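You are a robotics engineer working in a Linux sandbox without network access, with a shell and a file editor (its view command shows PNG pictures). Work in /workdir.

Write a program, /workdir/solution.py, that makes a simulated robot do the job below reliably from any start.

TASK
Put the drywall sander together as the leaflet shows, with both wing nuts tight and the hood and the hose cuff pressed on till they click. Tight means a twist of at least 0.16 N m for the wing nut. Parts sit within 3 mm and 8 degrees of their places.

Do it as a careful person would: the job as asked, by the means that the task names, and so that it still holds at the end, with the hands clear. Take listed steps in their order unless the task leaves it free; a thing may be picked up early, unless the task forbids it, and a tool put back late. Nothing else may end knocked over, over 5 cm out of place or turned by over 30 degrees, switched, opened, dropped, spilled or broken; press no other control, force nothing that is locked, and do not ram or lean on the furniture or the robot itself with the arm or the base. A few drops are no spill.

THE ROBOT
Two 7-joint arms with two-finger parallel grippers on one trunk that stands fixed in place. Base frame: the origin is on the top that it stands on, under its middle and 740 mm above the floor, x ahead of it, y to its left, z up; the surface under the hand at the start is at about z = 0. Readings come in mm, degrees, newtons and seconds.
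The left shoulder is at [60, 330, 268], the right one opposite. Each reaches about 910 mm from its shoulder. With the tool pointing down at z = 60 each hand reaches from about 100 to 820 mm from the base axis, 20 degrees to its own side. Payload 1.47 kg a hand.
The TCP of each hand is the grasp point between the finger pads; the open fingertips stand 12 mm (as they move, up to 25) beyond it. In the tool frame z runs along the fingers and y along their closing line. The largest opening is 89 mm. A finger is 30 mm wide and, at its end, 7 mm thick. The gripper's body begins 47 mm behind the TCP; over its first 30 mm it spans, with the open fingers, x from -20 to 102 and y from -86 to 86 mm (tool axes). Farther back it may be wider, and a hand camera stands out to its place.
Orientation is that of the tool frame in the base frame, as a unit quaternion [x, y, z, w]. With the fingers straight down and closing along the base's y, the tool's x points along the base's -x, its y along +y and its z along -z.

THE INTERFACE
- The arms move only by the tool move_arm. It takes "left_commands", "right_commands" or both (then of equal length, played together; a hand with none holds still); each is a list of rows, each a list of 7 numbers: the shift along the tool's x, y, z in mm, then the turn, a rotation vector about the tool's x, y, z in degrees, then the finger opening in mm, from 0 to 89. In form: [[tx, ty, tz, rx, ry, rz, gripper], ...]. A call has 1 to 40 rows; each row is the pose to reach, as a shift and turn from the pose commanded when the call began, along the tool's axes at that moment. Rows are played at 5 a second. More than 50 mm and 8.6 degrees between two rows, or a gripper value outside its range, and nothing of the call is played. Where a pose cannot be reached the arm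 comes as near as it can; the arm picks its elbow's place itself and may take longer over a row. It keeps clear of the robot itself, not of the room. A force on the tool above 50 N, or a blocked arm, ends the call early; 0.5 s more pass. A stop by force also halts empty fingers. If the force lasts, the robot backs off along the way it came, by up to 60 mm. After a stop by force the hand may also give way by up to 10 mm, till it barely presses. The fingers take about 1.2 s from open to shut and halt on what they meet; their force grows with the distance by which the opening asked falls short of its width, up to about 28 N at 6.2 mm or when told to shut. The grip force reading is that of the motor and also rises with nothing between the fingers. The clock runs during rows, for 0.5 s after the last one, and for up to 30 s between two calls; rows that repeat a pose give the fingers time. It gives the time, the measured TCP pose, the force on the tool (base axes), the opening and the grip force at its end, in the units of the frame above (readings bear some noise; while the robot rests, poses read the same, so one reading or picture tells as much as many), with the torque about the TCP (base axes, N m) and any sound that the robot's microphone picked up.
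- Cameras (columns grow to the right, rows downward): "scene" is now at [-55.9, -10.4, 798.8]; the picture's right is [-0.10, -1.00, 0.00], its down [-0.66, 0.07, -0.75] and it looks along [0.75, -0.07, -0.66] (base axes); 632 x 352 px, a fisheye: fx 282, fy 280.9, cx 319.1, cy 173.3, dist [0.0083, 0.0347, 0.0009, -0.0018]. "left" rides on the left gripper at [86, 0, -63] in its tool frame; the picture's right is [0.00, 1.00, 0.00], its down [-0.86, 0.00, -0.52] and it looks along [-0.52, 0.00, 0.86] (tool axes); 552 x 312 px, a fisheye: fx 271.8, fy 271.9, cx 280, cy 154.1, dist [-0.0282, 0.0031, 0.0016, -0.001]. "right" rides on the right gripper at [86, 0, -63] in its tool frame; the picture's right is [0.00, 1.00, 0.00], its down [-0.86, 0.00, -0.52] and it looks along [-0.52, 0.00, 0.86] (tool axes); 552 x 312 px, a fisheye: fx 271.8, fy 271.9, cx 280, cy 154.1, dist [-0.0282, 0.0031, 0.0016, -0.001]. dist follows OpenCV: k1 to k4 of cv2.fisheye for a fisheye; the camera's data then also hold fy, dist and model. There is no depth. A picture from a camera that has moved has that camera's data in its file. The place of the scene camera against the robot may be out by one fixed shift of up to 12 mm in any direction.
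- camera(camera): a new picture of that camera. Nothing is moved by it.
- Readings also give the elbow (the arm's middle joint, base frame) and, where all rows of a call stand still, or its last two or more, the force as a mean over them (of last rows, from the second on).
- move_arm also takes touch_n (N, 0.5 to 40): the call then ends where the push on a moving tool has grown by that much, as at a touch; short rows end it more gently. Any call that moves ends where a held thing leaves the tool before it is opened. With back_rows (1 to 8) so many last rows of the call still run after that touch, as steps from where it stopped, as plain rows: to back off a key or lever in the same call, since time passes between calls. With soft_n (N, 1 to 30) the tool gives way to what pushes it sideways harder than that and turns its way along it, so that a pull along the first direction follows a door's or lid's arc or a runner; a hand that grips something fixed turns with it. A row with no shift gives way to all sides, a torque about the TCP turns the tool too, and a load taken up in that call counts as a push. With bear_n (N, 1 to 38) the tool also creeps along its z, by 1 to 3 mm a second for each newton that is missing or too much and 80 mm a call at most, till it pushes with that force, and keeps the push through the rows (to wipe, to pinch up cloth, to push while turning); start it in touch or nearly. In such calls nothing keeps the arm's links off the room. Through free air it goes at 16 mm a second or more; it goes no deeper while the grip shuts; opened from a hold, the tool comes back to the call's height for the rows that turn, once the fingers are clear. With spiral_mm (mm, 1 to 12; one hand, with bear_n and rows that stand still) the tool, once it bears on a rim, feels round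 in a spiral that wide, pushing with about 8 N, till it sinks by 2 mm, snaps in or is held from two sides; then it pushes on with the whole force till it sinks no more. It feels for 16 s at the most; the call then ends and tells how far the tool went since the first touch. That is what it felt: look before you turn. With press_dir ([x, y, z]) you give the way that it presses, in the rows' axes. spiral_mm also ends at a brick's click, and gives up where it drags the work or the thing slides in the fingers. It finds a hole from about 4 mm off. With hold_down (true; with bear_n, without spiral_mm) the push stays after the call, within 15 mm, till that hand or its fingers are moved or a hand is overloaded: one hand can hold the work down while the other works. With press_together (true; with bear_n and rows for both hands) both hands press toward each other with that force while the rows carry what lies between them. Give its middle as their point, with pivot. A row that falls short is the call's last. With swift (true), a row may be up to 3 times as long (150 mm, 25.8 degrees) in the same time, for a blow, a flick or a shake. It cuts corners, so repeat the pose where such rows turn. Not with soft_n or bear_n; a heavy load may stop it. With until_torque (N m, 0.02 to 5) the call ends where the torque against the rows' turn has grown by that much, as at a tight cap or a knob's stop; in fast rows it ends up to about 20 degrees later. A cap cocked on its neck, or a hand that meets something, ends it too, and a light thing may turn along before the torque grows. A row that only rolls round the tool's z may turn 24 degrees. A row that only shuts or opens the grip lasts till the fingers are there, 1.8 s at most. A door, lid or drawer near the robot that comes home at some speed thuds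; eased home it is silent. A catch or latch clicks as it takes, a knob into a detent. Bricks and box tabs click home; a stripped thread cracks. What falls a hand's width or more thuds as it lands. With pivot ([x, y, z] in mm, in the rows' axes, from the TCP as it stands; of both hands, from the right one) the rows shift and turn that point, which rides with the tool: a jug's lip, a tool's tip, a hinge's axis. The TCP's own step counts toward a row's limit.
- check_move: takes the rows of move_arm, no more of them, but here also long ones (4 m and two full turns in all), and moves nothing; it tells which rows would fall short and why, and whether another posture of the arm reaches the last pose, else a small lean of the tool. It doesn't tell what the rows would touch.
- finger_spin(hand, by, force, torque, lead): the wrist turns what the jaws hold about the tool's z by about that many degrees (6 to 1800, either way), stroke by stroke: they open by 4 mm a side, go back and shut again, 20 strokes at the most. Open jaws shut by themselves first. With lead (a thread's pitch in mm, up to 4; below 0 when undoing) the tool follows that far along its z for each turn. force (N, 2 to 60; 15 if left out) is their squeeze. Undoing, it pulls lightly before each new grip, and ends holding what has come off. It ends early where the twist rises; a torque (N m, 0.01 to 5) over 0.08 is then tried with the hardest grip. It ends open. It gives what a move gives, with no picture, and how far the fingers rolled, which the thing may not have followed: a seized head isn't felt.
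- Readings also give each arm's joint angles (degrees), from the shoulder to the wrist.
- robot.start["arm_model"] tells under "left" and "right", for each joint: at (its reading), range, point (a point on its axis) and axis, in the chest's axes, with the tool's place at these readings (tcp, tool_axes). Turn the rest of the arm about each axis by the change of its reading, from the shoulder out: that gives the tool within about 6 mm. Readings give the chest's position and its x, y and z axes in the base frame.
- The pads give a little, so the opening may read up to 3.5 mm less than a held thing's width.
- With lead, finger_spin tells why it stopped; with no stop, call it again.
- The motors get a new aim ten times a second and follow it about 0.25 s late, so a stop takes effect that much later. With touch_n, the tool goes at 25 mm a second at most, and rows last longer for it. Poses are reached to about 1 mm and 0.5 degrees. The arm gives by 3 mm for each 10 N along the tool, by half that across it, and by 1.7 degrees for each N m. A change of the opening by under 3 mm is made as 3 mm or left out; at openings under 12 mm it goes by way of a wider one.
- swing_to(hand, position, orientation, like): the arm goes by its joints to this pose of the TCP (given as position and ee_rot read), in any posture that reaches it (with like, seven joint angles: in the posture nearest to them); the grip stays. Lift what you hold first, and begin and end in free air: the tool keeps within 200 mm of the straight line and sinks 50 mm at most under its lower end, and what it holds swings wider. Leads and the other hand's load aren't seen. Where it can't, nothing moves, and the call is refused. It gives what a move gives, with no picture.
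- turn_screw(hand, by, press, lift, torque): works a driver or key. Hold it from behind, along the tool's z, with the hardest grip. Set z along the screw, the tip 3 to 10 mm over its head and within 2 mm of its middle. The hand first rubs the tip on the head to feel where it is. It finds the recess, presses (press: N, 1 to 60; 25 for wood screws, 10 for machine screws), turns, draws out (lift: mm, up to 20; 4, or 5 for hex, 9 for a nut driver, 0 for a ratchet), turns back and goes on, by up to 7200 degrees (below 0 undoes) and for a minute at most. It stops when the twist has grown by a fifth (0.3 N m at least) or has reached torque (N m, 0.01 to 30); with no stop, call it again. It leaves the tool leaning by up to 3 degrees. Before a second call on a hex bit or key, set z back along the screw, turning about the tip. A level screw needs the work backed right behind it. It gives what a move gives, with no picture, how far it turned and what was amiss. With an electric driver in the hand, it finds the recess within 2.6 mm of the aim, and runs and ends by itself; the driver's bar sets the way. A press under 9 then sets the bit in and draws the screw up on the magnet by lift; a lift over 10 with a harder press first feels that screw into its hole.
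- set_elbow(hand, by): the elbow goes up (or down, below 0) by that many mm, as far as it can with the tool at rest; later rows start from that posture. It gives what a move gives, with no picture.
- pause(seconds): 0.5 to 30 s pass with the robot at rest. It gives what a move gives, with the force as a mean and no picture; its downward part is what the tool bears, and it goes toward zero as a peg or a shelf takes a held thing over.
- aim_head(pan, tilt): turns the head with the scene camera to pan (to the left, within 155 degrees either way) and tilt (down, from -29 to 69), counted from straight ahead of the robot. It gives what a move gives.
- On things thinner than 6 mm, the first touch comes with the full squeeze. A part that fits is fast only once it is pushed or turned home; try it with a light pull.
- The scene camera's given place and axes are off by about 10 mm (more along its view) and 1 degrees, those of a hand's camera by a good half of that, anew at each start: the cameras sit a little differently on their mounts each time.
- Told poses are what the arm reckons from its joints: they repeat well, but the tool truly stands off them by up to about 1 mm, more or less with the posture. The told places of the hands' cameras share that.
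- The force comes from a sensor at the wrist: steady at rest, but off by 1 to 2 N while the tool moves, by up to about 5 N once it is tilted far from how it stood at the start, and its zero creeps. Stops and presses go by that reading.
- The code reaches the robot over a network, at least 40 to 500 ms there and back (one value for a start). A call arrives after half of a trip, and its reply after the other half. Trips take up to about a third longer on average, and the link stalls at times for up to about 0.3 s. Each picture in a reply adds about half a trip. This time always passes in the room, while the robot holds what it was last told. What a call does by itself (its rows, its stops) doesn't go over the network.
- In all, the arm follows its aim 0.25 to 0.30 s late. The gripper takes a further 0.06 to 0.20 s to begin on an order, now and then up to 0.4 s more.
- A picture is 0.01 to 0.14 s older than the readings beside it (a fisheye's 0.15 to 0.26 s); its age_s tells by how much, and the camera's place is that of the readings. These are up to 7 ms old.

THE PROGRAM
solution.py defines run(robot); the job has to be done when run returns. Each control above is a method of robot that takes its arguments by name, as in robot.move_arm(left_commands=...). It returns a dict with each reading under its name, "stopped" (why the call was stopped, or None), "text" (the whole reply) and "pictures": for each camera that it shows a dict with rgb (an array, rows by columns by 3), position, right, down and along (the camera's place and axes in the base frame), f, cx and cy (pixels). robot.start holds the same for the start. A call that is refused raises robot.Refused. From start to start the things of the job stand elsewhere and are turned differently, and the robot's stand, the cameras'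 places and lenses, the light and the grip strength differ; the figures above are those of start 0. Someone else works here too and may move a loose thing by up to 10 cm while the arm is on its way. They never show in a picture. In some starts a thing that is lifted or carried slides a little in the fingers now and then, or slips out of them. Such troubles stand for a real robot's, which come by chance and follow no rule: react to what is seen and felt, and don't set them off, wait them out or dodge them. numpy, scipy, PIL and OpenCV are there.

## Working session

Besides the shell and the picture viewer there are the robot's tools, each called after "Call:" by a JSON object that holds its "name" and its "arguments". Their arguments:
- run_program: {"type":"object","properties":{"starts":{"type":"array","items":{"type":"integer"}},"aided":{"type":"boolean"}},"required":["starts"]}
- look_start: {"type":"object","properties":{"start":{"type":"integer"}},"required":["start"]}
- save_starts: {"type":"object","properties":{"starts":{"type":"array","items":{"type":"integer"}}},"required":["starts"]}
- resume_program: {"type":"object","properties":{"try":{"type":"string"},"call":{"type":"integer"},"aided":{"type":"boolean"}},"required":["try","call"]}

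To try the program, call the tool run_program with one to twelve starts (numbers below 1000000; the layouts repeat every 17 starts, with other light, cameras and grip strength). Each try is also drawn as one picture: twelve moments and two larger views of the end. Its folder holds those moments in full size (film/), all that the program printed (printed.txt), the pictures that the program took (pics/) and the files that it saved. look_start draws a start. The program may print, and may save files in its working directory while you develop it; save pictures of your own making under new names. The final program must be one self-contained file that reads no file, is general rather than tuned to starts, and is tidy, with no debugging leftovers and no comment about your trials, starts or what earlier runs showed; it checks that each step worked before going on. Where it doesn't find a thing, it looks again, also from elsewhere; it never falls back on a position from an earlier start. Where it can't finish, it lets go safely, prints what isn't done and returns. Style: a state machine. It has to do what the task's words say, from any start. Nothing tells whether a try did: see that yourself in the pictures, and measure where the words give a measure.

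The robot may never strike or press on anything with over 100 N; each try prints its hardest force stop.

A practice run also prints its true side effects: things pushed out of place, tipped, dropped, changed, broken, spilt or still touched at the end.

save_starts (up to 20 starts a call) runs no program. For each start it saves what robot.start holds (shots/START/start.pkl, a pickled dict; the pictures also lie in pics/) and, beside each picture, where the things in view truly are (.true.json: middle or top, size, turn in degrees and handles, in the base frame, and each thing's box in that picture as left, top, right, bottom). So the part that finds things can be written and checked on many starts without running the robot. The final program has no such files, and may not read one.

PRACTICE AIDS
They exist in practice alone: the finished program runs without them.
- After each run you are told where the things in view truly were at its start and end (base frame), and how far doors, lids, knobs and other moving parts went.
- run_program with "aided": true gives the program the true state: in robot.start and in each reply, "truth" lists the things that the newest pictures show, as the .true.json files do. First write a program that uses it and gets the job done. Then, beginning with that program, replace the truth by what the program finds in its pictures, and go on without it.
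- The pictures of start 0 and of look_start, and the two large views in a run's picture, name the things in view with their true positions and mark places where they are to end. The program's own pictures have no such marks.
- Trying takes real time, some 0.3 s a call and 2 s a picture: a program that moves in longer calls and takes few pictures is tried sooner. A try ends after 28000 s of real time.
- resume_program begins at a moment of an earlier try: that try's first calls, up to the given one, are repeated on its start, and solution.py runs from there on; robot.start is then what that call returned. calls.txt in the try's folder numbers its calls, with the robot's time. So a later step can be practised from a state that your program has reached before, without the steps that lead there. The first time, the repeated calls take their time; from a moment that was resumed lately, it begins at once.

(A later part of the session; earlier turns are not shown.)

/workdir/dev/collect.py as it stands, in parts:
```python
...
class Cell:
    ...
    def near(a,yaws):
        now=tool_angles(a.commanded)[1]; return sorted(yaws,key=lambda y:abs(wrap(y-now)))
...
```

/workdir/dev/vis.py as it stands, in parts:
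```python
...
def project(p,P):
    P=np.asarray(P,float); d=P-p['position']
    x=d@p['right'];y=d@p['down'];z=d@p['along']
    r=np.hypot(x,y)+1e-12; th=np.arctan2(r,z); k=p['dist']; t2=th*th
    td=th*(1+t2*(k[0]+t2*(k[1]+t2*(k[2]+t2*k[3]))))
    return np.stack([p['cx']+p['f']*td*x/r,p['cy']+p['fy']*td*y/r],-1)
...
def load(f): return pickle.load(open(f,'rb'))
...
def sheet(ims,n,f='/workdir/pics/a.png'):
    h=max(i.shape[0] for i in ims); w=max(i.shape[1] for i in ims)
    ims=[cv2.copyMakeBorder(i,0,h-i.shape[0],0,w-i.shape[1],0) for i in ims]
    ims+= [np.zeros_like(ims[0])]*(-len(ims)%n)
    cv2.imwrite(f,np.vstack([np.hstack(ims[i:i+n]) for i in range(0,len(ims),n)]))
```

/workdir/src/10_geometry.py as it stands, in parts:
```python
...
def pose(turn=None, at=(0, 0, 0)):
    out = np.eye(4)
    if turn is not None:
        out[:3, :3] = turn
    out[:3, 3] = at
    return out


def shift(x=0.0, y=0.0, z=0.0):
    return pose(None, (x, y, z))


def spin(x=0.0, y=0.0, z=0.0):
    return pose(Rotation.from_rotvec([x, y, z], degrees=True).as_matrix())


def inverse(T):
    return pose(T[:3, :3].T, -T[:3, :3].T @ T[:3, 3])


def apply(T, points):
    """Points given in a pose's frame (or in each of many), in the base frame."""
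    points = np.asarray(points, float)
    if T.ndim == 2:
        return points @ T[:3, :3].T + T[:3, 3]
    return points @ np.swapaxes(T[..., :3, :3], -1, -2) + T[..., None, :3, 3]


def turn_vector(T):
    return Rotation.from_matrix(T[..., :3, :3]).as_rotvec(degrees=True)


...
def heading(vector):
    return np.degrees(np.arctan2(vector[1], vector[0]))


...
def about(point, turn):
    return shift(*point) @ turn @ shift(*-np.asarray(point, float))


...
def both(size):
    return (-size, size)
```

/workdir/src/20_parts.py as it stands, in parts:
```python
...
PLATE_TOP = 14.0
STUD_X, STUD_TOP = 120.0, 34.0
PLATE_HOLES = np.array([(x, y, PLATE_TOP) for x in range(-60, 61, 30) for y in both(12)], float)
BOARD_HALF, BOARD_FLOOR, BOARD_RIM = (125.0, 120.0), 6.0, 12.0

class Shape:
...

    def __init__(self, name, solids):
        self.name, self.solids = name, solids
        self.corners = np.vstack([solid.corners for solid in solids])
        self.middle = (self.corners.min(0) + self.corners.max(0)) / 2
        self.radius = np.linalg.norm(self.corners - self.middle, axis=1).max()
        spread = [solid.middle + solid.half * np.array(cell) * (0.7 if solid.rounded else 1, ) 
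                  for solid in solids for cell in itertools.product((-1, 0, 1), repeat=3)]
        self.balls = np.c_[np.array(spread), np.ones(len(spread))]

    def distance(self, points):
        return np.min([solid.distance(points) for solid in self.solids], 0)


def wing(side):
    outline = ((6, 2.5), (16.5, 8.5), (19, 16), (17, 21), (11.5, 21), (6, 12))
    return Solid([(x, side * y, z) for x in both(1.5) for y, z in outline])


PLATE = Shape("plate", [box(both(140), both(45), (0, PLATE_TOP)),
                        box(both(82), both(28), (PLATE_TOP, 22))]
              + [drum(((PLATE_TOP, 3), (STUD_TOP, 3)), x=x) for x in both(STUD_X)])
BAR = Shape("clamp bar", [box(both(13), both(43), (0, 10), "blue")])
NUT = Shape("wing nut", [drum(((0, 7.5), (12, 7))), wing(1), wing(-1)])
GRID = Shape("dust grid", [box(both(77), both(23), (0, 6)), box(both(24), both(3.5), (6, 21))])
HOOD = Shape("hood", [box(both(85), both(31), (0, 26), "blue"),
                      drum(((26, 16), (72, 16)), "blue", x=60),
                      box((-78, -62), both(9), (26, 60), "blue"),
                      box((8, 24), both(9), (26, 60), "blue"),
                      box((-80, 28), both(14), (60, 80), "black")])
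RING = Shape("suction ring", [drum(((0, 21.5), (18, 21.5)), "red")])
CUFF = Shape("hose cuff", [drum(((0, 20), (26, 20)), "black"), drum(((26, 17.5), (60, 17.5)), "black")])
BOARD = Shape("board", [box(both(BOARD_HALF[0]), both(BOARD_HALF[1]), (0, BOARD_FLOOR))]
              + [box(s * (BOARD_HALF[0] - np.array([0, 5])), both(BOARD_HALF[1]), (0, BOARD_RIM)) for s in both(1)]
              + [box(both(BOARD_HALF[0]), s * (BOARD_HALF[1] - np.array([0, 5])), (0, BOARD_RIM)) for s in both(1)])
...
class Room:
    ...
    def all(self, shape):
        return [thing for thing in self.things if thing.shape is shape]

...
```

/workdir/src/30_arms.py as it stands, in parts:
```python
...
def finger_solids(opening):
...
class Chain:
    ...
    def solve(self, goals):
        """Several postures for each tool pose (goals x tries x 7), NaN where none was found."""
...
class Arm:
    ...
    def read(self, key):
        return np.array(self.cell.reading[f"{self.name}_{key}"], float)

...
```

Call:
{"name": "run_program", "arguments": {"starts": [2,3,7,8,12,14], "aided": true}}

```text
start 2: the program ran to its end; ended at 172 s after 78 calls; force stops 0; side effects: none; picture: runs/009_start2/film.png
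truly, at the start (base frame, mm): sander plate middle [271.0, 117.0, 17.0], turned -170.0 degrees; clamp bar middle [361.0, -193.0, 11.0], turned 175.0 degrees; dust grid middle [258.0, 317.0, 17.0], turned -111.0 degrees; clamp bar middle [351.0, -267.0, 11.0], turned -86.0 degrees; suction ring middle [280.0, -207.0, 15.0], turned -134.0 degrees; wing nut middle [177.0, -320.0, 8.0], turned -118.0 degrees; sander hood middle [357.0, 361.0, 46.0], turned -86.0 degrees; wing nut middle [216.0, -283.0, 14.0], turned -162.0 degrees; hose cuff middle [248.0, -357.0, 26.0], turned 18.0 degrees; sander leaflet middle [582.0, 30.0, 133.0], turned -89.0 degrees; sander hood board middle [313.0, 358.0, 6.0], turned -86.0 degrees; sander parts board middle [306.0, -270.0, 6.0], turned -86.0 degrees; finishing trowel middle [820.0, -300.0, 174.0], turned -90.0 degrees
truly, at the end (base frame, mm): sander plate middle [271.0, 117.0, 17.0], turned -170.0 degrees; clamp bar middle [361.0, -193.0, 11.0], turned 175.0 degrees; dust grid middle [258.0, 317.0, 17.0], turned -111.0 degrees; clamp bar middle [351.0, -267.0, 11.0], turned -86.0 degrees; suction ring middle [280.0, -207.0, 15.0], turned -134.0 degrees; wing nut middle [177.0, -320.0, 8.0], turned -118.0 degrees; sander hood middle [357.0, 361.0, 46.0], turned -86.0 degrees; wing nut middle [216.0, -283.0, 14.0], turned -162.0 degrees; hose cuff middle [248.0, -357.0, 26.0], turned 18.0 degrees; orange crew t-shirt middle [142.0, 793.0, 44.0], its own corners (two of the hem, then the upper outer ends) [[48.0, 785.0, 3.0], [152.0, 812.0, 2.0], [61.0, 664.0, 12.0], [73.0, 852.0, 1.0]], the middle of its top edge [252.0, 761.0, 4.0], 12% lying open
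{'move_arm': 46, 'swing_to': 2} 30 271

start 3: the program ran to its end; ended at 162 s after 75 calls; force stops 0; side effects: none; picture: runs/009_start3/film.png
truly, at the start (base frame, mm): sander plate middle [292.0, 183.0, 17.0], turned 69.0 degrees; clamp bar middle [297.0, -78.0, 11.0], turned -87.0 degrees; dust grid middle [200.0, 475.0, 17.0], turned -90.0 degrees; clamp bar middle [301.0, -148.0, 11.0], turned -87.0 degrees; suction ring middle [270.0, -212.0, 15.0], turned -109.0 degrees; wing nut middle [121.0, -211.0, 8.0], turned -145.0 degrees; sander hood middle [316.0, 441.0, 32.0], turned 88.0 degrees; wing nut middle [195.0, -118.0, 14.0], turned -149.0 degrees; hose cuff middle [209.0, -227.0, 36.0], turned -87.0 degrees; sander leaflet middle [515.0, 114.0, 133.0], turned -85.0 degrees; sander hood board middle [260.0, 475.0, 6.0], turned -90.0 degrees; sander parts board middle [256.0, -150.0, 6.0], turned -87.0 degrees
truly, at the end (base frame, mm): sander plate middle [292.0, 183.0, 17.0], turned 69.0 degrees; clamp bar middle [297.0, -78.0, 11.0], turned -87.0 degrees; dust grid middle [200.0, 475.0, 17.0], turned -90.0 degrees; clamp bar middle [301.0, -148.0, 11.0], turned -87.0 degrees; suction ring middle [270.0, -212.0, 15.0], turned -109.0 degrees; wing nut middle [121.0, -211.0, 8.0], turned -145.0 degrees; sander hood middle [316.0, 441.0, 32.0], turned 88.0 degrees; wing nut middle [196.0, -120.0, 13.0], turned -60.0 degrees; hose cuff middle [178.0, -170.0, 36.0], turned -86.0 degrees; sander hood board middle [260.0, 475.0, 6.0], turned -90.0 degrees; orange crew t-shirt middle [92.0, 893.0, 44.0], its own corners (two of the hem, then the upper outer ends) [[-2.0, 885.0, 3.0], [103.0, 912.0, 2.0], [12.0, 764.0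, 12.0], [24.0, 952.0, 1.0]], the middle of its top edge [202.0, 861.0, 4.0], 12% lying open
{'move_arm': 44, 'swing_to': 1} 30 265

start 7: the program ran to its end; ended at 174 s after 78 calls; force stops 0; side effects: none; picture: runs/009_start7/film.png
truly, at the start (base frame, mm): sander plate middle [222.0, -103.0, 17.0], turned -89.0 degrees; clamp bar middle [226.0, -338.0, 11.0], turned -104.0 degrees; dust grid middle [200.0, 225.0, 17.0], turned -90.0 degrees; clamp bar middle [298.0, -399.0, 11.0], turned -83.0 degrees; suction ring middle [317.0, -472.0, 15.0], turned -83.0 degrees; wing nut middle [130.0, -469.0, 9.0], turned -174.0 degrees; sander hood middle [305.0, 225.0, 46.0], turned -90.0 degrees; wing nut middle [194.0, -422.0, 14.0], turned -140.0 degrees; hose cuff middle [212.0, -485.0, 36.0], turned -83.0 degrees; sander leaflet middle [515.0, -96.0, 133.0], turned -89.0 degrees
truly, at the end (base frame, mm): sander plate middle [222.0, -103.0, 17.0], turned -89.0 degrees; clamp bar middle [226.0, -338.0, 11.0], turned -104.0 degrees; dust grid middle [200.0, 225.0, 17.0], turned -90.0 degrees; clamp bar middle [298.0, -399.0, 11.0], turned -83.0 degrees; suction ring middle [317.0, -472.0, 15.0], turned -83.0 degrees; wing nut middle [130.0, -469.0, 9.0], turned -174.0 degrees; sander hood middle [305.0, 225.0, 46.0], turned -90.0 degrees; wing nut middle [194.0, -422.0, 14.0], turned -140.0 degrees; hose cuff middle [212.0, -485.0, 36.0], turned -83.0 degrees; orange crew t-shirt middle [92.0, 643.0, 44.0], its own corners (two of the hem, then the upper outer ends) [[-2.0, 635.0, 3.0], [102.0, 662.0, 2.0], [11.0, 514.0, 12.0], [23.0, 702.0, 1.0]], the middle of its top edge [202.0, 611.0, 4.0], 12% lying open; sander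 parts board middle [254.0, -404.0, 6.0], turned -83.0 degrees
{'move_arm': 48} 30 279

start 8: the program ran to its end; ended at 145 s after 73 calls; force stops 0; side effects: none; picture: runs/009_start8/film.png
truly, at the start (base frame, mm): sander plate middle [233.0, 83.0, 17.0], turned -166.0 degrees; clamp bar middle [298.0, -176.0, 11.0], turned -84.0 degrees; dust grid middle [206.0, 340.0, 17.0], turned -88.0 degrees; clamp bar middle [306.0, -245.0, 11.0], turned -84.0 degrees; suction ring middle [358.0, -296.0, 15.0], turned -163.0 degrees; wing nut middle [203.0, -213.0, 14.0], turned -67.0 degrees; sander hood middle [322.0, 373.0, 32.0], turned 85.0 degrees; wing nut middle [187.0, -282.0, 14.0], turned -72.0 degrees; hose cuff middle [266.0, -314.0, 26.0], turned 101.0 degrees; sander leaflet middle [515.0, 48.0, 133.0], turned -91.0 degrees; sander parts board middle [261.0, -250.0, 6.0], turned -84.0 degrees; sander hood board middle [266.0, 342.0, 6.0], turned -88.0 degrees; finishing trowel middle [770.0, -300.0, 174.0], turned -90.0 degrees
truly, at the end (base frame, mm): sander plate middle [233.0, 83.0, 17.0], turned -166.0 degrees; clamp bar middle [298.0, -176.0, 11.0], turned -84.0 degrees; dust grid middle [206.0, 340.0, 17.0], turned -88.0 degrees; clamp bar middle [306.0, -245.0, 11.0], turned -84.0 degrees; suction ring middle [358.0, -296.0, 15.0], turned -163.0 degrees; wing nut middle [203.0, -213.0, 14.0], turned -67.0 degrees; sander hood middle [322.0, 373.0, 32.0], turned 85.0 degrees; wing nut middle [187.0, -282.0, 14.0], turned -72.0 degrees; hose cuff middle [266.0, -314.0, 26.0], turned 101.0 degrees; orange crew t-shirt middle [92.0, 793.0, 44.0], its own corners (two of the hem, then the upper outer ends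) [[-2.0, 785.0, 3.0], [103.0, 812.0, 2.0], [12.0, 664.0, 12.0], [23.0, 852.0, 1.0]], the middle of its top edge [202.0, 761.0, 4.0], 12% lying open
{'move_arm': 43} 30 243

start 12: the program ran to its end; ended at 151 s after 78 calls; force stops 0; side effects: none; picture: runs/009_start12/film.png
truly, at the start (base frame, mm): sander plate middle [295.0, 55.0, 17.0], turned -26.0 degrees; clamp bar middle [430.0, -395.0, 11.0], turned 167.0 degrees; dust grid middle [300.0, 351.0, 17.0], turned -87.0 degrees; clamp bar middle [393.0, -317.0, 11.0], turned -101.0 degrees; suction ring middle [368.0, -399.0, 15.0], turned 65.0 degrees; wing nut middle [312.0, -316.0, 13.0], turned -130.0 degrees; sander hood middle [369.0, 332.0, 32.0], turned -87.0 degrees; wing nut middle [282.0, -258.0, 13.0], turned -26.0 degrees; hose cuff middle [252.0, -372.0, 26.0], turned -137.0 degrees; sander leaflet middle [623.0, -36.0, 133.0], turned -90.0 degrees; sander parts board middle [349.0, -309.0, 6.0], turned -101.0 degrees; sander hood board middle [366.0, 355.0, 6.0], turned -86.0 degrees
truly, at the end (base frame, mm): sander plate middle [295.0, 55.0, 17.0], turned -26.0 degrees; clamp bar middle [430.0, -395.0, 11.0], turned 167.0 degrees; dust grid middle [300.0, 351.0, 17.0], turned -87.0 degrees; clamp bar middle [393.0, -317.0, 11.0], turned -101.0 degrees; suction ring middle [368.0, -399.0, 15.0], turned 65.0 degrees; wing nut middle [312.0, -316.0, 13.0], turned -130.0 degrees; sander hood middle [369.0, 332.0, 32.0], turned -87.0 degrees; wing nut middle [282.0, -258.0, 13.0], turned -26.0 degrees; hose cuff middle [252.0, -372.0, 26.0], turned -137.0 degrees; orange crew t-shirt middle [192.0, 743.0, 44.0], its own corners (two of the hem, then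 the upper outer ends) [[98.0, 735.0, 3.0], [202.0, 762.0, 2.0], [111.0, 614.0, 12.0], [123.0, 802.0, 1.0]], the middle of its top edge [302.0, 711.0, 4.0], 12% lying open
{'move_arm': 45, 'swing_to': 3} 30 243

start 14: the program crashed; ended at 80 s after 51 calls; force stops 0; side effects: none; picture: runs/009_start14/film.png
truly, at the start (base frame, mm): sander plate middle [237.0, 104.0, 17.0], turned -100.0 degrees; clamp bar middle [306.0, -115.0, 11.0], turned -87.0 degrees; dust grid middle [208.0, 454.0, 17.0], turned -95.0 degrees; clamp bar middle [309.0, -185.0, 11.0], turned -87.0 degrees; suction ring middle [290.0, -240.0, 15.0], turned 94.0 degrees; wing nut middle [218.0, -147.0, 13.0], turned 67.0 degrees; sander hood middle [312.0, 445.0, 46.0], turned -95.0 degrees; wing nut middle [180.0, -209.0, 13.0], turned 35.0 degrees; hose cuff middle [193.0, -281.0, 26.0], turned 58.0 degrees; sander leaflet middle [505.0, 84.0, 133.0], turned -89.0 degrees; finishing trowel middle [770.0, -250.0, 174.0], turned -90.0 degrees; sander hood board middle [268.0, 449.0, 6.0], turned -95.0 degrees; sander parts board middle [264.0, -187.0, 6.0], turned -87.0 degrees; laser switch middle [897.0, -246.0, 229.0], turned to -0.0 degrees (shut 0.0, open 52.0); laser level middle [900.0, -231.0, 180.0], turned -10.0 degrees
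truly, at the end (base frame, mm): sander plate middle [237.0, 104.0, 17.0], turned -100.0 degrees; clamp bar middle [306.0, -115.0, 11.0], turned -87.0 degrees; dust grid middle [208.0, 454.0, 17.0], turned -95.0 degrees; clamp bar middle [309.0, -185.0, 11.0], turned -87.0 degrees; suction ring middle [290.0, -240.0, 15.0], turned 94.0 degrees; wing nut middle [218.0, -147.0, 13.0], turned 67.0 degrees; sander hood middle [312.0, 445.0, 46.0], turned -95.0 degrees; wing nut middle [180.0, -209.0, 13.0], turned 35.0 degrees; hose cuff middle [193.0, -281.0, 26.0], turned 58.0 degrees; sander parts board middle [264.0, -187.0, 6.0], turned -87.0 degrees; orange crew t-shirt middle [92.0, 843.0, 44.0], its own corners (two of the hem, then the upper outer ends) [[-2.0, 835.0, 3.0], [102.0, 862.0, 2.0], [11.0, 714.0, 12.0], [23.0, 902.0, 1.0]], the middle of its top edge [202.0, 811.0, 4.0], 12% lying open; sander hood board middle [268.0, 449.0, 6.0], turned -95.0 degrees; sander leaflet middle [505.0, 84.0, 133.0], turned -89.0 degrees
truly, parts that move: laser switch turns from 0 (shut) to 52 (open) degrees: -0 at the start, -0 to -0 on the way, -0 at the end
note the right arm did not arrive: it fell short
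note the right arm did not arrive: it fell short
note the right arm did not arrive: it fell short
note the right arm did not arrive: it fell short
hose cuff the right arm reaches none of the poses asked
note the right arm did not arrive: it fell short
note the right arm did not arrive: it fell short
note the right arm did not arrive: it fell short
note the right arm did not arrive: it fell short
Traceback (most recent call last):
  File "solution.py", line 655, in run
    a.park()
    ~~~~~~^^
  File "solution.py", line 608, in park
    self.travel_to_any([tool_pose(at, yaw) for yaw in yaws if abs(wrap(yaw - self.side * 54)) > 40])
    ~~~~~~~~~~~~~~~~~~^^^^^^^^^^^^^^^^^^^^^^^^^^^^^^^^^^^^^^^^^^^^^^^^^^^^^^^^^^^^^^^^^^^^^^^^^^^^^^
  File "solution.py", line 600, in travel_to_any
    raise Setback(f"the {self.name} arm reaches none of the poses asked")
<run_path>.Setback: the right arm reaches none of the poses asked
```

```bash
cd /workdir/dev; python3 - <<'E'
from vis import *
import glob
ims=[]
for r in ['008_start16','009_start2','009_start7']:
    d=load(f'../runs/{r}/data.pkl')
    P=[p for p in d['pics'] if p['tag']=='survey']
    ims.append(np.vstack([np.hstack([p['rgb'][::-1,::-1,::-1] for p in P[:3]])]))
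    if r=='008_start16': ims.append(np.vstack([np.hstack([p['rgb'][::-1,::-1,::-1] for p in P[3:]])]))
sheet(ims,1)
E
```

```text
(no output)
```

View /workdir/pics/a.png

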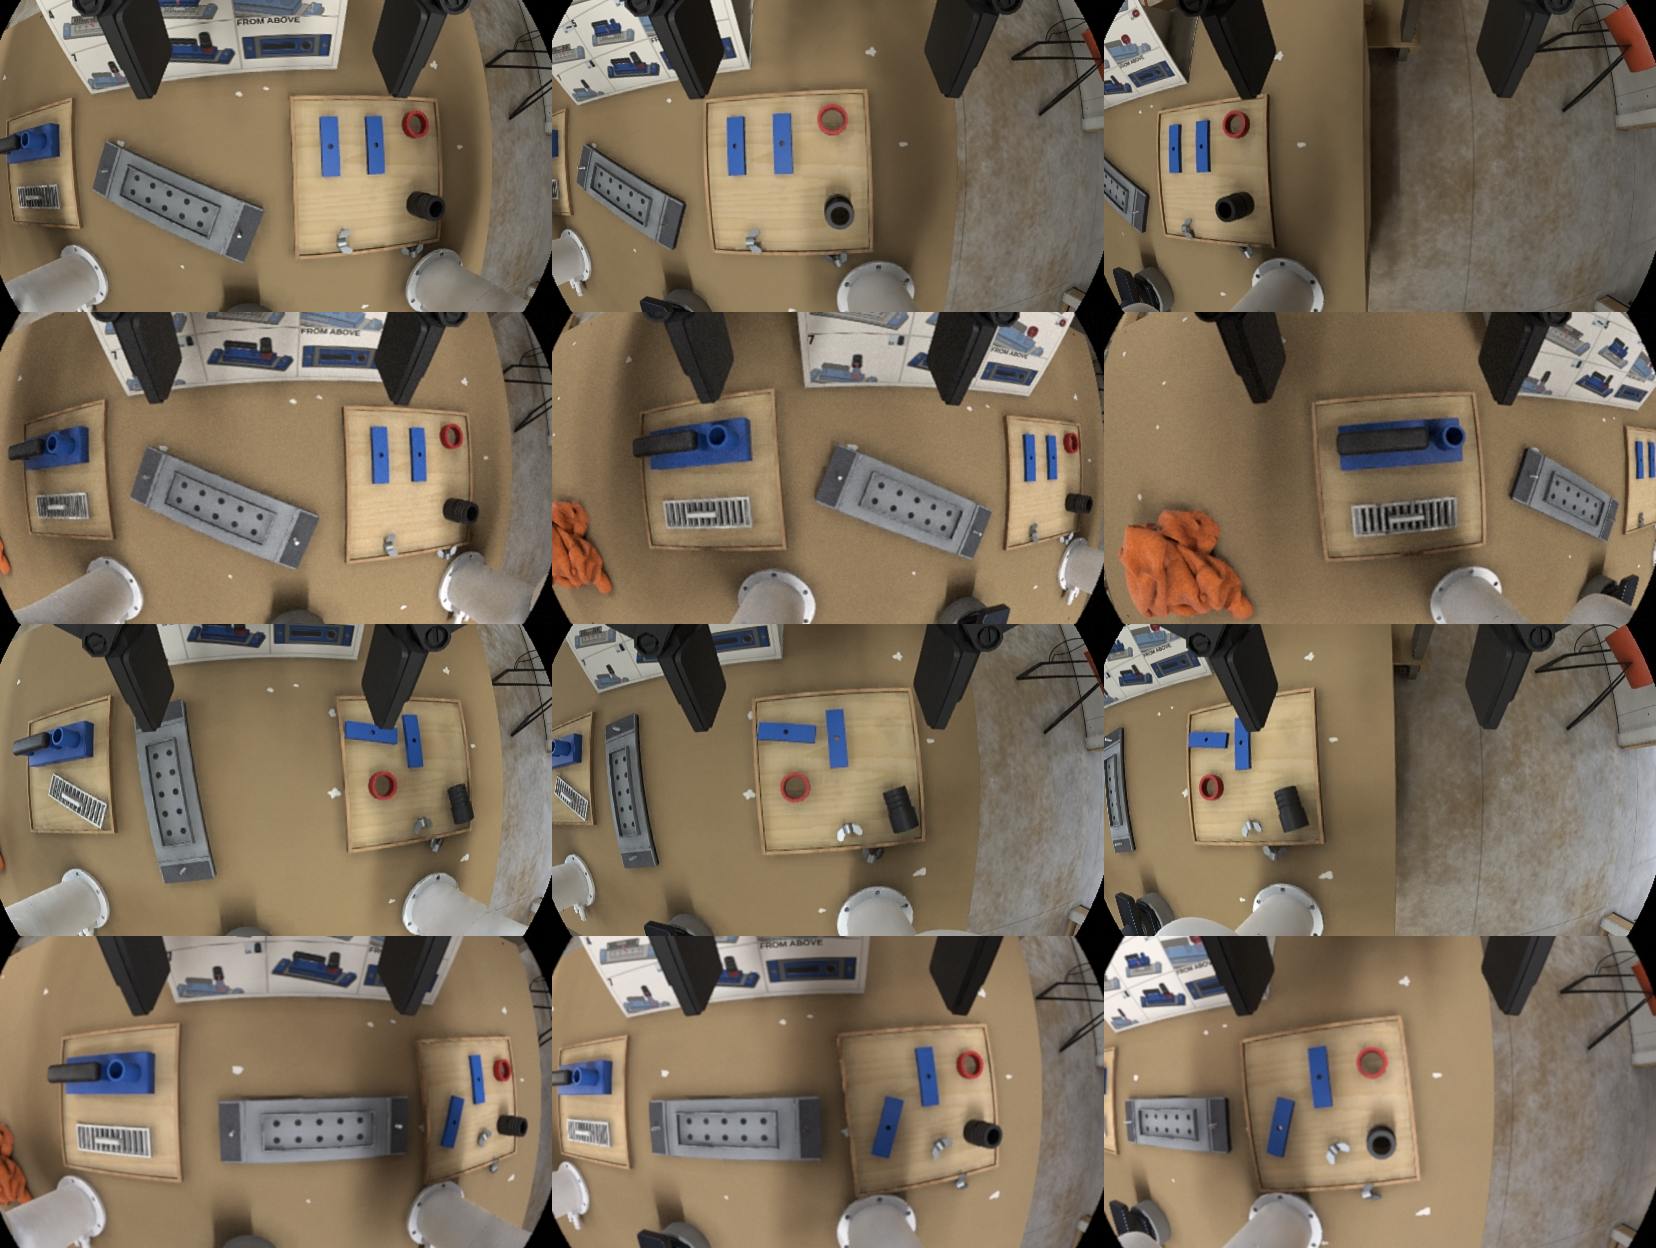

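```bash
cd /workdir; cat > src/25_vision.py <<'E'
# ---------------------------------------------------------------- seeing

def ramp(value, zero, one):
    return np.clip((value - zero) / (one - zero), 0, 1).astype(np.float32)


def sample(image, pixels):
    pixels = np.asarray(pixels, np.float32)
    return cv2.remap(image, pixels[..., 0], pixels[..., 1], cv2.INTER_LINEAR, borderValue=0)


class Picture:
    """A hand camera's picture, with its geometry and its colour masks."""

    def __init__(self, data, arm):
        self.data, self.arm = data, arm
        self.tool, self.opening = arm.tool, arm.width
        axes = np.array([data["right"], data["down"], data["along"]], float).T
        self.told = inverse(self.tool) @ pose(Rotation.from_matrix(axes).as_matrix(), data["position"])
        self.rgb = np.asarray(data["rgb"], np.float32)
        self.size = self.rgb.shape[1::-1]
        self.lit = cv2.erode((cv2.blur(self.rgb.max(2), (5, 5)) > 6).astype(np.uint8), np.ones((7, 7)))
        self.masks = self.colour_masks()

    def colour_masks(self):
        """Soft masks, judged against the tan of the table so that a colour cast drops out."""
        red, green, blue = np.moveaxis(np.log(cv2.GaussianBlur(self.rgb, (0, 0), 0.7) + 6), 2, 0)
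        warmth, redness = red - blue, red - green
        tan = (warmth > 0.25) & (warmth < 0.9) & (redness > 0.1 * warmth) & (redness < 0.6 * warmth) & (green > 4)
        if tan.sum() < 500:
            tan = self.lit > 0
        warmth, redness = warmth - np.median(warmth[tan]), redness - np.median(redness[tan])
        light = green - np.median(green[tan])
        self.light, self.redness, self.warmth = light, redness, warmth
        masks = {"blue": ramp(warmth, -0.65, -1.05), "red": ramp(redness, 0.25, 0.65)}
        masks["black"] = ramp(light, -0.45, -0.85) * ramp(warmth, -0.05, -0.25) * (1 - masks["blue"])
        masks["untanned"] = ramp(warmth, -0.13, -0.31)
        masks["grey"] = masks["untanned"] * (1 - masks["blue"])
        masks["hood"] = np.clip(masks["blue"] + masks["black"], 0, 1)
        return masks

    def camera(self, mount=None):
        mount = self.arm.mount if mount is None else mount
        return self.tool @ pose(mount[:3, :3] @ self.told[:3, :3], self.told[:3, 3] + mount[:3, 3])

    @property
    def eye(self):
        return self.camera()[:3, 3]

    def project(self, points, mount=None):
        x, y, z = np.moveaxis(apply(inverse(self.camera(mount)), points), -1, 0)
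        off = np.hypot(x, y) + 1e-9
        angle = np.minimum(np.arctan2(off, z), 1.5)
        bent = angle * np.polyval([*self.data["dist"][::-1], 1], angle ** 2) / off
        return np.stack([self.data["cx"] + self.data["f"] * bent * x, self.data["cy"] + self.data["fy"] * bent * y], -1)

    def open_view(self, hidden=()):
        """Where the picture is not covered by the fingers or by the things named."""
        view = self.lit.copy()
        covers = [(self.tool, solid) for solid in finger_solids(self.opening)]
        for place, solid in covers + [(thing.place, solid) for thing in hidden for solid in thing.shape.solids]:
            corners = apply(place, solid.corners)
            if apply(inverse(self.camera()), corners)[:, 2].max() > 20:
                pixels = self.project(np.vstack([corners, (corners + np.roll(corners, 1, 0)) / 2]))
                cv2.fillConvexPoly(view, cv2.convexHull(pixels.round().astype(np.int32)), 0)
        margin = 5 if self.arm.calibrated else 25
        return cv2.erode(view, np.ones((margin, margin))).astype(np.float32)

    def shows(self, point, margin=20):
        pixel = self.project(point)
        return np.all(pixel > margin) and np.all(pixel < np.array(self.size) - margin)


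class Chart:
    """A level plane as a raster, onto which pictures and outlines are cast."""

    def __init__(self, middle, half, scale, yaw=0.0):
        self.frame, self.scale = shift(*middle) @ spin(z=yaw), scale
        self.reach = np.ceil(np.array(half, float) * scale).astype(int)
        self.shape = tuple(2 * self.reach[::-1] + 1)

    def points(self, cells):
        flat = (np.asarray(cells, float) - self.reach) / self.scale
        return apply(self.frame, np.concatenate([flat, np.zeros(flat.shape[:-1] + (1,))], -1))

    def cells(self, points, eye=None):
        """Where points fall on the chart, straight down or as seen from an eye."""
        local = apply(inverse(self.frame), points)
        if eye is not None:
            eye = apply(inverse(self.frame), eye)
            local = eye + (local - eye) * eye[2] / np.maximum(eye[2] - local[..., 2:], 0.1 * eye[2])
        return local[..., :2] * self.scale + self.reach

    def pixels(self, picture):
        return picture.project(self.points(np.moveaxis(np.indices(self.shape)[::-1], 0, -1)))

    def shadow(self, solids, place, eye):
        image = np.zeros(self.shape, np.uint8)
        for solid in solids:
            hull = cv2.convexHull((self.cells(apply(place, solid.corners), eye) * 16).astype(np.int32))
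            cv2.fillConvexPoly(image, hull, 1, shift=4)
        return image


def contour(solids, place, picture, spacing):
    """Points on a shape's outline as a picture sees it (in the shape's frame), with outward normals."""
    eye = picture.eye
    corners = [apply(place, solid.corners) for solid in solids]
    along = np.vstack(corners).mean(0) - eye
    along /= np.linalg.norm(along)
    right = np.cross(picture.camera()[:3, 1], along)
    axes = np.array([right, np.cross(along, right)]) / np.linalg.norm(right)

    def flat(points):
        return (points - eye) @ axes.T / np.maximum((points - eye) @ along, 1)[:, None]

    rims = [points[cv2.convexHull(flat(points).astype(np.float32), returnPoints=False)[:, 0]] for points in corners]
    found, ahead = [], []
    for rim in rims:
        loop = np.vstack([rim, rim[:1]])
        run = np.r_[0, np.cumsum(np.linalg.norm(np.diff(flat(loop), axis=0), axis=1))]
        marks = np.arange(0.3, run[-1] * np.linalg.norm(rim.mean(0) - eye) / spacing)
        marks *= spacing / np.linalg.norm(rim.mean(0) - eye)
        here, next_ = (np.stack([np.interp(marks + d, run, loop[:, k]) for k in range(3)], 1) for d in (0, 1e-4))
        keep = np.ones(len(here), bool)
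        for other in rims:
            if other is not rim:
                a = flat(other)
                edge = np.roll(a, -1, 0) - a
                offset = flat(here)[:, None] - a
                side = (edge[:, 0] * offset[..., 1] - edge[:, 1] * offset[..., 0]) / np.linalg.norm(edge, axis=1)
                keep &= side.min(1) < -0.003
        found.append(here[keep])
        ahead.append(next_[keep])
    found, ahead = np.vstack(found), np.vstack(ahead)
    tangent = picture.project(ahead) - picture.project(found)
    tangent /= np.linalg.norm(tangent, axis=1, keepdims=True) + 1e-12
    return apply(inverse(place), found), np.c_[tangent[:, 1], -tangent[:, 0]]


def edge_search(mask, view, pixels, normals, reach):
    """How far along each normal the mask ends, and how clean that edge is (0 to 1)."""
    steps = np.arange(-reach - 2.5, reach + 3, 0.5)
    probes = pixels[:, None] + steps[:, None] * normals[:, None]
    profile = sample(mask, probes)
    total = np.c_[np.zeros(len(profile)), np.cumsum(profile, 1)]
    inner, outer = total[:, 5:-5] - total[:, :-10], total[:, 10:] - total[:, 5:-5]
    places = steps[4:-5] + 0.25
    best = (np.arange(len(profile)), ((inner - outer) / 5 - 0.25 * (places / reach) ** 2).argmax(1))
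    first = best[1]
    high, low = profile[best[0], first], profile[best[0], first + 9]
    share = ((inner + outer)[best] / 10 - low) / np.maximum(high - low, 0.2)
    visible = sample(view, probes)[best[0][:, None], first[:, None] + np.array([0, 9])].min(1) > 0.99
    return places[first] + 5 * np.clip(share - 0.5, -0.3, 0.3), np.clip(high - low, 0, 1) * visible, visible


class Sighting:
    """A pose fitted to pictures; `match` is the share of the outline that lies on clean edges."""

    def __init__(self, place, match):
        self.place, self.match = place, match


def refine(shape, place, looks, spread, reaches=(7, 4, 2.5, 2.5), mask=None):
    """Fits a shape's outline to (picture, open view) pairs.

    spread: how far the pose may stray, as x, y, z and three turns in the shape's own axes.
    """
    start, middle = place, apply(place, shape.middle)
    spacing = max(shape.radius / 25, 1.2)

    def posed(x):
        return shift(*x[:3]) @ about(middle, start @ spin(*x[3:6]) @ inverse(start)
                                     @ shift(*np.zeros(3)))[:] * 1 if False else \
            shift(*x[:3]) @ start @ about(shape.middle, spin(*x[3:6]))

    x, match = np.zeros(6 + len(looks)), 0.0
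    weights = 1 / np.r_[spread, np.full(len(looks), 0.6)]
    for reach in reaches:
        edges, good, seen = [], 0, 0
        for index, (picture, view) in enumerate(looks):
            points, normals = contour(shape.solids, posed(x), picture, spacing)
            pixels = picture.project(apply(posed(x), points))
            offset, clean, visible = edge_search(picture.masks[mask or shape.mask], view, pixels, normals, reach)
            edges.append((picture, points, normals, pixels + offset[:, None] * normals, clean * (clean > 0.3)))
            good += np.sum((clean > 0.4) & (np.abs(offset - x[6 + index]) < 1.3))
            seen += max(visible.sum(), 0.4 * len(points))
        match = good / max(seen, 1)

        def misfit(x):
            place = posed(x)
            return np.concatenate([
                (np.sum((target - picture.project(apply(place, points))) * normals, 1) + x[6 + index]) * clean
                for index, (picture, points, normals, target, clean) in enumerate(edges)])

        for _ in range(3):
            error = misfit(x)
            slope = np.array([misfit(x + 0.01 * unit) - error for unit in np.eye(len(x))]).T / 0.01
            trust = 0.3 / (1 + (error / (0.3 * reach)) ** 2)
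            x -= np.linalg.solve(slope.T @ (trust[:, None] * slope) + np.diag(weights ** 2),
                                 slope.T @ (trust * error) + weights ** 2 * x)
    return Sighting(posed(x), match)


def search(shape, near, reach, ground, looks):
    """Tries a shape in each way of resting and at each yaw round a point; the likeliest poses first."""
    scale = min(40 / shape.radius, 1.6)
    size = 1.5 * shape.radius + 0.6 * shape.corners[:, 2].max() + 8
    middle = (near[0], near[1], ground)
    small, large = Chart(middle, (size, size), scale), Chart(middle, (size + reach, size + reach), scale)
    votes = []
    for picture, view in looks:
        pixels = large.pixels(picture)
        votes.append(sample((2 * picture.masks[shape.mask] - 1) * view, pixels))
    band = np.ones((9, 9), np.uint8)
    found = []
    for rest, yaws in shape.rests:
        for yaw in yaws:
            place = shape.resting(spin(z=yaw) @ rest, near, ground)
            score = 0
            for (picture, _), vote in zip(looks, votes):
                inside = small.shadow(shape.solids, place, picture.eye)
                template = (2.0 * inside - cv2.dilate(inside, band)).astype(np.float32)
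                score = score + cv2.matchTemplate(vote, template, cv2.TM_CCORR) / max(np.abs(template).sum(), 1)
            _, best, _, cell = cv2.minMaxLoc(score)
            found.append((best / len(looks), shift(*(np.array(cell) - large.reach + small.reach) / scale) @ place))
    return sorted(found, key=lambda item: -item[0])


def find_holes(picture, plate):
    """Pixels of the plate's ten dark holes, as (hole index, pixel) pairs."""
    chart = Chart(apply(plate, (0, 0, PLATE_TOP)), (90, 42), 3.0, heading(plate[:3, 0]))
    pixels = chart.pixels(picture)
    light, view = sample(picture.light, pixels), sample(picture.open_view(), pixels)
    radius = np.hypot(*np.mgrid[-24:25, -24:25]) / chart.scale
    disc, rim = radius < 4, (radius > 6) & (radius < 7.5)
    darkness = cv2.filter2D(light, -1, rim / rim.sum() - disc / disc.sum()) * (cv2.erode(view, np.ones((41, 41))) > 0.99)
    expected = chart.cells(apply(plate, PLATE_HOLES)).round().astype(int)
    loose = cv2.dilate(darkness, np.ones((13, 13)))
    x, y = (np.arange(-36, 37),) * 2
    total = sum(loose[np.ix_(v + y, u + x)] for u, v in expected)
    offset = np.array(cv2.minMaxLoc(cv2.GaussianBlur(total, (0, 0), 3))[3]) - 36
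    holes = []
    for index, (u, v) in enumerate(expected + offset):
        _, best, _, cell = cv2.minMaxLoc(darkness[v - 14:v + 15, u - 14:u + 15])
        u, v = np.array(cell) + (u - 14, v - 14)
        patch = np.exp(light[v - 24:v + 25, u - 24:u + 25])
        if best > 0.3 and patch.shape == disc.shape:
            inside, outside = np.median(patch[disc]), np.median(patch[rim])
            weight = ramp(patch, 0.7 * outside + 0.3 * inside, 0.3 * outside + 0.7 * inside) * (radius < 7)
            if abs(weight.sum() / chart.scale ** 2 / (np.pi * 25) - 1) < 0.25 and weight[rim].mean() < 0.1:
                moments = cv2.moments(weight)
                centre = np.array([moments["m10"], moments["m01"]]) / moments["m00"] + (u - 24, v - 24)
                holes.append((index, picture.project(chart.points(centre))))
    return holes


def fit_holes(pictures, plate, calibrate=False):
    """The plate's pose from its holes, and with `calibrate` the camera's place on the hand too."""
    seen = [(picture, holes) for picture in pictures for holes in [find_holes(picture, plate)] if len(holes) >= 5]
    if len(seen) < (3 if calibrate else 1):
        return None

    def unpack(x):
        mount = shift(*x[3:6]) @ spin(*x[6:9]) if calibrate else None
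        return shift(*x[:2]) @ plate @ spin(z=x[2]), mount

    def misfit(x):
        place, mount = unpack(x)
        errors = [picture.project(apply(place, PLATE_HOLES[[i for i, _ in holes]]), mount) - [p for _, p in holes]
                  for picture, holes in seen]
        return np.r_[np.concatenate(errors).ravel(), x[3:6] / 12, x[6:9] / 1.0]

    fit = least_squares(misfit, np.zeros(9 if calibrate else 3), loss="soft_l1", f_scale=0.7)
    return *unpack(fit.x), np.sqrt(np.mean(fit.fun ** 2))


E
python3 - <<'E'
s=open('/workdir/src/25_vision.py').read()
a=s.index('        return shift(*x[:3]) @ about(middle'); b=s.index('\n\n    x, match =')
s=s[:a]+'        return shift(*x[:3]) @ start @ about(shape.middle, spin(*x[3:6]))'+s[b:]
s=s.replace("    start, middle = place, apply(place, shape.middle)\n","    start = place\n")
open('/workdir/src/25_vision.py','w').write(s)
s=open('/workdir/src/20_parts.py').read()
s=s.replace('''    def __init__(self, name, solids):
        self.name, self.solids = name, solids
''','''    def __init__(self, name, solids, mask=None, rests=()):
        self.name, self.solids, self.mask, self.rests = name, solids, mask, rests
''').replace('''        return np.min([solid.distance(points) for solid in self.solids], 0)
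''','''        return np.min([solid.distance(points) for solid in self.solids], 0)

    def resting(self, turn, at, ground):
        """The pose in which the shape, turned so, lies on the ground with its middle over a point."""
        middle = apply(turn, self.middle)
        return shift(at[0] - middle[0], at[1] - middle[1], ground - apply(turn, self.corners)[:, 2].min()) @ turn
''').replace("(0.7 if solid.rounded else 1, ) \n","((0.8, 0.8, 1) if solid.rounded else 1)\n")
s=s.replace("for x in both(STUD_X)])","for x in both(STUD_X)],\n              \"untanned\", [(spin(), HALF_TURN)])")
s=s.replace('(0, 10), "blue")])','(0, 10), "blue")], "blue",\n            [(spin(), HALF_TURN), (spin(y=90), HALF_TURN)])')
s=s.replace('wing(1), wing(-1)])','wing(1), wing(-1)], "grey",\n            [(spin(), HALF_TURN)] + [(spin(y=90) @ spin(z=roll), FULL_TURN) for roll in (-19, 0, 19)])')
s=s.replace('(6, 21))])','(6, 21))], "grey",\n             [(spin(), HALF_TURN)])')
s=s.replace('(60, 80), "black")])','(60, 80), "black")], "hood",\n             [(spin(x=roll), FULL_TURN) for roll in (0, 108, -108)])')
s=s.replace('(18, 21.5)), "red")])','(18, 21.5)), "red")], "red",\n             [(spin(), [0]), (spin(y=90), HALF_TURN)])')
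s=s.replace('(60, 17.5)), "black")])','(60, 17.5)), "black")], "black",\n             [(spin(), [0]), (spin(y=180), [0]), (spin(y=94), FULL_TURN)])')
s=s.replace("BOARD_HALF, BOARD_FLOOR,","HALF_TURN, FULL_TURN = range(0, 180, 10), range(0, 360, 12)\nBOARD_HALF, BOARD_FLOOR,")
open('/workdir/src/20_parts.py','w').write(s)
E
cat > dev/ds.py <<'E'
import sys,glob,pickle,types,numpy as np,cv2
S=types.ModuleType('S')
exec(''.join(open(f).read() for f in sorted(glob.glob('/workdir/src/*.py'))),S.__dict__)
globals().update({k:v for k,v in S.__dict__.items() if not k.startswith('__')})
from vis import sheet
np.set_printoptions(precision=2,suppress=True,linewidth=200)
NAMES={'sander plate':PLATE,'clamp bar':BAR,'wing nut':NUT,'dust grid':GRID,'sander hood':HOOD,'suction ring':RING,'hose cuff':CUFF,'sander hood board':BOARD,'sander parts board':BOARD}
RUNS=sorted(glob.glob('/workdir/runs/00[89]_*/data.pkl'))
class FA:
    def __init__(s,n): s.name=n; s.mount=np.eye(4); s.calibrated=False
def dataset(f,cal=True):
    d=pickle.load(open(f,'rb')); arms={n:FA(n) for n in('left','right')}; P=[]
    for p in d['pics']:
        a=arms[p['arm']]; a.tool=p['tool']; a.width=p['width']; q=Picture(p,a); q.tag=p['tag']; P.append(q)
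    T=[t for t in d['truth'] if t['name'] in NAMES or t['name']=='sander leaflet']
    t=[t for t in T if t['name']=='sander plate'][0]; plate=shift(*t['centre'][:2])@spin(z=t['yaw'])
    if cal:
        for a in arms.values():
            for _ in range(2):
                r=fit_holes([p for p in P if p.tag=='plate' and p.arm is a],plate,True); a.mount=r[1]; a.calibrated=True; a.plate=r[0]; a.rms=r[2]
    return P,T,arms,plate
def overlay(p,shape,place,out=240,half=None,mask=None):
    c=apply(place,shape.middle); u=p.project(c); r=half or 1.25*shape.radius*272/np.linalg.norm(c-p.eye)+4; k=out/2/r
    M=np.array([[k,0,out/2-k*u[0]],[0,k,out/2-k*u[1]]])
    src=p.rgb[...,::-1] if mask is None else np.repeat(p.masks[mask][...,None]*200,3,2)
    im=np.clip(cv2.warpAffine(src,M,(out,out),flags=cv2.INTER_CUBIC),0,255).astype(np.uint8)
    for s in shape.solids:
        for q in p.project(apply(place,contour([s],place,p,shape.radius/25)[0]))@M[:,:2].T+M[:,2]: im[min(max(int(q[1]),0),out-1),min(max(int(q[0]),0),out-1)]=(0,255,0)
    return im
E
cd dev; python3 - <<'E'
from ds import *
for f in RUNS:
    P,T,arms,plate=dataset(f)
    for a in arms.values():
        pp=[p for p in P if p.tag=='plate' and p.arm is a]
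        d=inverse(plate)@a.plate
        per=[fit_holes([p],a.plate) for p in pp]
        print(f[14:26],a.name[0],a.mount[:3,3],turn_vector(a.mount),'rms %.2f'%a.rms,'vs truth',(a.plate-plate)[:2,3],'%.2f'%turn_vector(d)[2],[len(find_holes(p,a.plate)) for p in pp],np.array([np.linalg.norm((r[0]-a.plate)[:2,3]) for r in per if r]))
E
```

```text
008_start0/d l [-1.98  0.26  3.49] [-0.15 -0.75  0.32] rms 0.29 vs truth [-0.83 -0.39] 0.23 [10, 10, 10, 10] [0.16 0.07 0.05 0.08]
008_start0/d r [  3.41  -2.29 -10.13] [-0.39 -0.37 -1.11] rms 0.34 vs truth [-0.62  0.52] 1.42 [10, 10, 10, 10] [0.26 0.24 0.27 0.17]
008_start16/ l [2.07 3.97 5.68] [ 0.02 -0.29  0.36] rms 0.23 vs truth [ 0.63 -0.5 ] -0.22 [10, 10, 10, 10] [0.22 0.11 0.16 0.09]
008_start16/ r [-3.23 -0.34  6.49] [-0.5  -0.37 -0.06] rms 0.20 vs truth [-0.06 -0.85] 0.31 [10, 10, 10, 10] [0.07 0.08 0.11 0.06]
009_start12/ l [-0.46 -2.55  0.8 ] [ 0.13 -0.37  0.03] rms 0.26 vs truth [1.2  0.06] 0.53 [10, 10, 10, 10] [0.03 0.07 0.18 0.13]
009_start12/ r [-1.42  2.53  5.86] [-0.14  0.15  0.46] rms 0.24 vs truth [ 1.38 -0.98] 0.13 [10, 10, 10, 10] [0.13 0.06 0.26 0.16]
009_start2/d l [-3.1   6.26  8.33] [-0.    0.06  1.2 ] rms 0.35 vs truth [0.43 1.53] -0.52 [10, 10, 10, 10] [0.19 0.13 0.3  0.25]
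009_start2/d r [ 1.34 -2.41 -0.68] [-0.61 -0.94  0.05] rms 0.21 vs truth [ 0.62 -0.8 ] 0.41 [10, 10, 10, 10] [0.06 0.02 0.14 0.11]
009_start3/d l [ 1.31 -7.24  8.12] [-0.73 -0.35 -0.28] rms 0.25 vs truth [-0.62 -0.63] 0.20 [10, 10, 10, 10] [0.08 0.11 0.17 0.08]
009_start3/d r [-3.83  0.8   0.98] [-0.56 -0.11 -0.23] rms 0.24 vs truth [0.19 0.15] -0.18 [10, 10, 10, 10] [0.14 0.05 0.12 0.11]
009_start7/d l [ 1.2   4.98 12.5 ] [ 0.18 -1.09 -0.19] rms 0.34 vs truth [ 1.26 -0.61] 0.74 [10, 10, 10, 9] [0.2  0.15 0.13 0.15]
009_start7/d r [-1.54  0.56 14.44] [-0.29 -0.02 -0.21] rms 0.27 vs truth [ 0.29 -1.73] 0.48 [10, 10, 10, 10] [0.11 0.06 0.17 0.14]
009_start8/d l [-1.33  2.19  5.41] [-0.37 -0.05 -0.28] rms 0.24 vs truth [-1.6   0.45] -0.32 [10, 10, 10, 10] [0.16 0.09 0.13 0.1 ]
009_start8/d r [-7.17 10.55  1.96] [-0.29 -0.57  0.29] rms 0.29 vs truth [-0.15  1.38] -0.07 [10, 10, 10, 10] [0.18 0.13 0.19 0.16]
```

```bash
cd /workdir/dev; sed -i "s/if p.tag=='plate' and p.arm is a\],plate,True/if p.tag in('plate','survey') and p.arm is a],plate,True/" ds.py; python3 - <<'E'
from ds import *
for f in RUNS:
    P,T,arms,plate=dataset(f)
    for a in arms.values():
        pp=[p for p in P if p.tag in('plate','survey') and p.arm is a]
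        d=inverse(plate)@a.plate
        per=[fit_holes([p],a.plate) for p in pp]
        print(f[18:25],a.name[0],a.mount[:3,3],turn_vector(a.mount),'rms %.2f'%a.rms,(a.plate-plate)[:2,3],'%.2f'%turn_vector(d)[2],[len(find_holes(p,a.plate)) for p in pp],np.array([turn_vector(inverse(a.plate)@r[0])[2] for r in per if r]).round(1))
E
```

```text
start0/ l [-3.04  0.35  2.84] [-0.08 -0.37  0.25] rms 0.31 [-0.85 -0.4 ] 0.34 [8, 8, 10, 10, 10, 10, 10] [ 0.3  0.   0.1  0.1 -0.   0.  -0.1]
start0/ r [ 3.34  0.4  -9.79] [-0.23 -0.4   0.15] rms 0.41 [-0.59  0.57] 0.27 [3, 10, 1, 10, 10, 10, 10] [ 0.1 -0.1 -0.  -0.   0. ]
start16 l [2.03 3.86 5.37] [ 0.23 -0.23 -0.06] rms 0.22 [ 0.62 -0.51] 0.24 [10, 10, 10, 10, 10, 10, 10] [ 0.2  0.1 -0.1  0.2 -0.   0.  -0.1]
start16 r [-2.24 -0.56  7.41] [-0.51 -0.79 -0.17] rms 0.31 [-0.12 -0.83] 0.37 [10, 10, 0, 10, 10, 10, 10] [ 0.2  0.3  0.2 -0.   0.  -0.1]
start12 l [-0.87 -2.41  0.55] [ 0.1  -0.23  0.16] rms 0.26 [1.19 0.05] 0.40 [10, 10, 3, 10, 10, 10, 10] [ 0.1 -0.2  0.2 -0.1 -0.  -0.1]
start12 r [-1.9   1.29  5.  ] [-0.45  0.4   0.23] rms 0.27 [ 1.37 -1.02] 0.28 [10, 10, 5, 10, 10, 10, 10] [ 0.1  0.1  0.4  0.1 -0.   0.1 -0.1]
start2/ l [-2.87  5.11  8.88] [ 0.16 -0.05  0.23] rms 0.38 [0.41 1.59] 0.50 [10, 10, 10, 10, 10, 10, 10] [ 0.1 -0.   0.1 -0.1  0.1 -0.1  0.1]
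start2/ r [ 1.15 -3.2  -1.06] [-0.94 -0.84  0.16] rms 0.25 [ 0.61 -0.82] 0.28 [10, 8, 0, 10, 10, 10, 10] [ 0.1  0.  -0.  -0.  -0.  -0. ]
start3/ l [ 0.83 -7.63  7.81] [-1.07 -0.15  0.04] rms 0.24 [-0.64 -0.65] -0.21 [10, 10, 10, 10, 10, 10, 10] [ 0.  -0.  -0.1  0.   0.  -0.1  0.1]
start3/ r [-4.24  0.83  0.68] [-0.59  0.04 -0.15] rms 0.26 [0.21 0.14] -0.23 [10, 9, 0, 10, 10, 10, 10] [ 0.1  0.2  0.1 -0.1  0.  -0. ]
start7/ l [ 0.3   5.86 11.5 ] [ 0.03 -0.7   0.56] rms 0.35 [ 1.25 -0.66] 0.02 [10, 9, 0, 10, 10, 10, 9] [ 0.1  0.1  0.1 -0.1  0.1 -0.1]
start7/ r [-1.78  0.87 14.49] [-0.38  0.04  0.12] rms 0.27 [ 0.31 -1.75] 0.13 [10, 10, 7, 10, 10, 10, 10] [-0.   0.1  0.3 -0.  -0.  -0.  -0. ]
start8/ l [-1.43  1.83  5.23] [-0.32  0.01 -0.58] rms 0.22 [-1.6   0.44] -0.02 [10, 10, 6, 10, 10, 10, 10] [ 0.  -0.1 -0.3 -0.   0.1 -0.1  0.1]
start8/ r [-6.87 10.4   2.29] [-0.39 -0.7   0.38] rms 0.28 [-0.16  1.38] -0.18 [10, 6, 0, 10, 10, 10, 10] [-0.1  0.5  0.  -0.1  0.   0. ]
```

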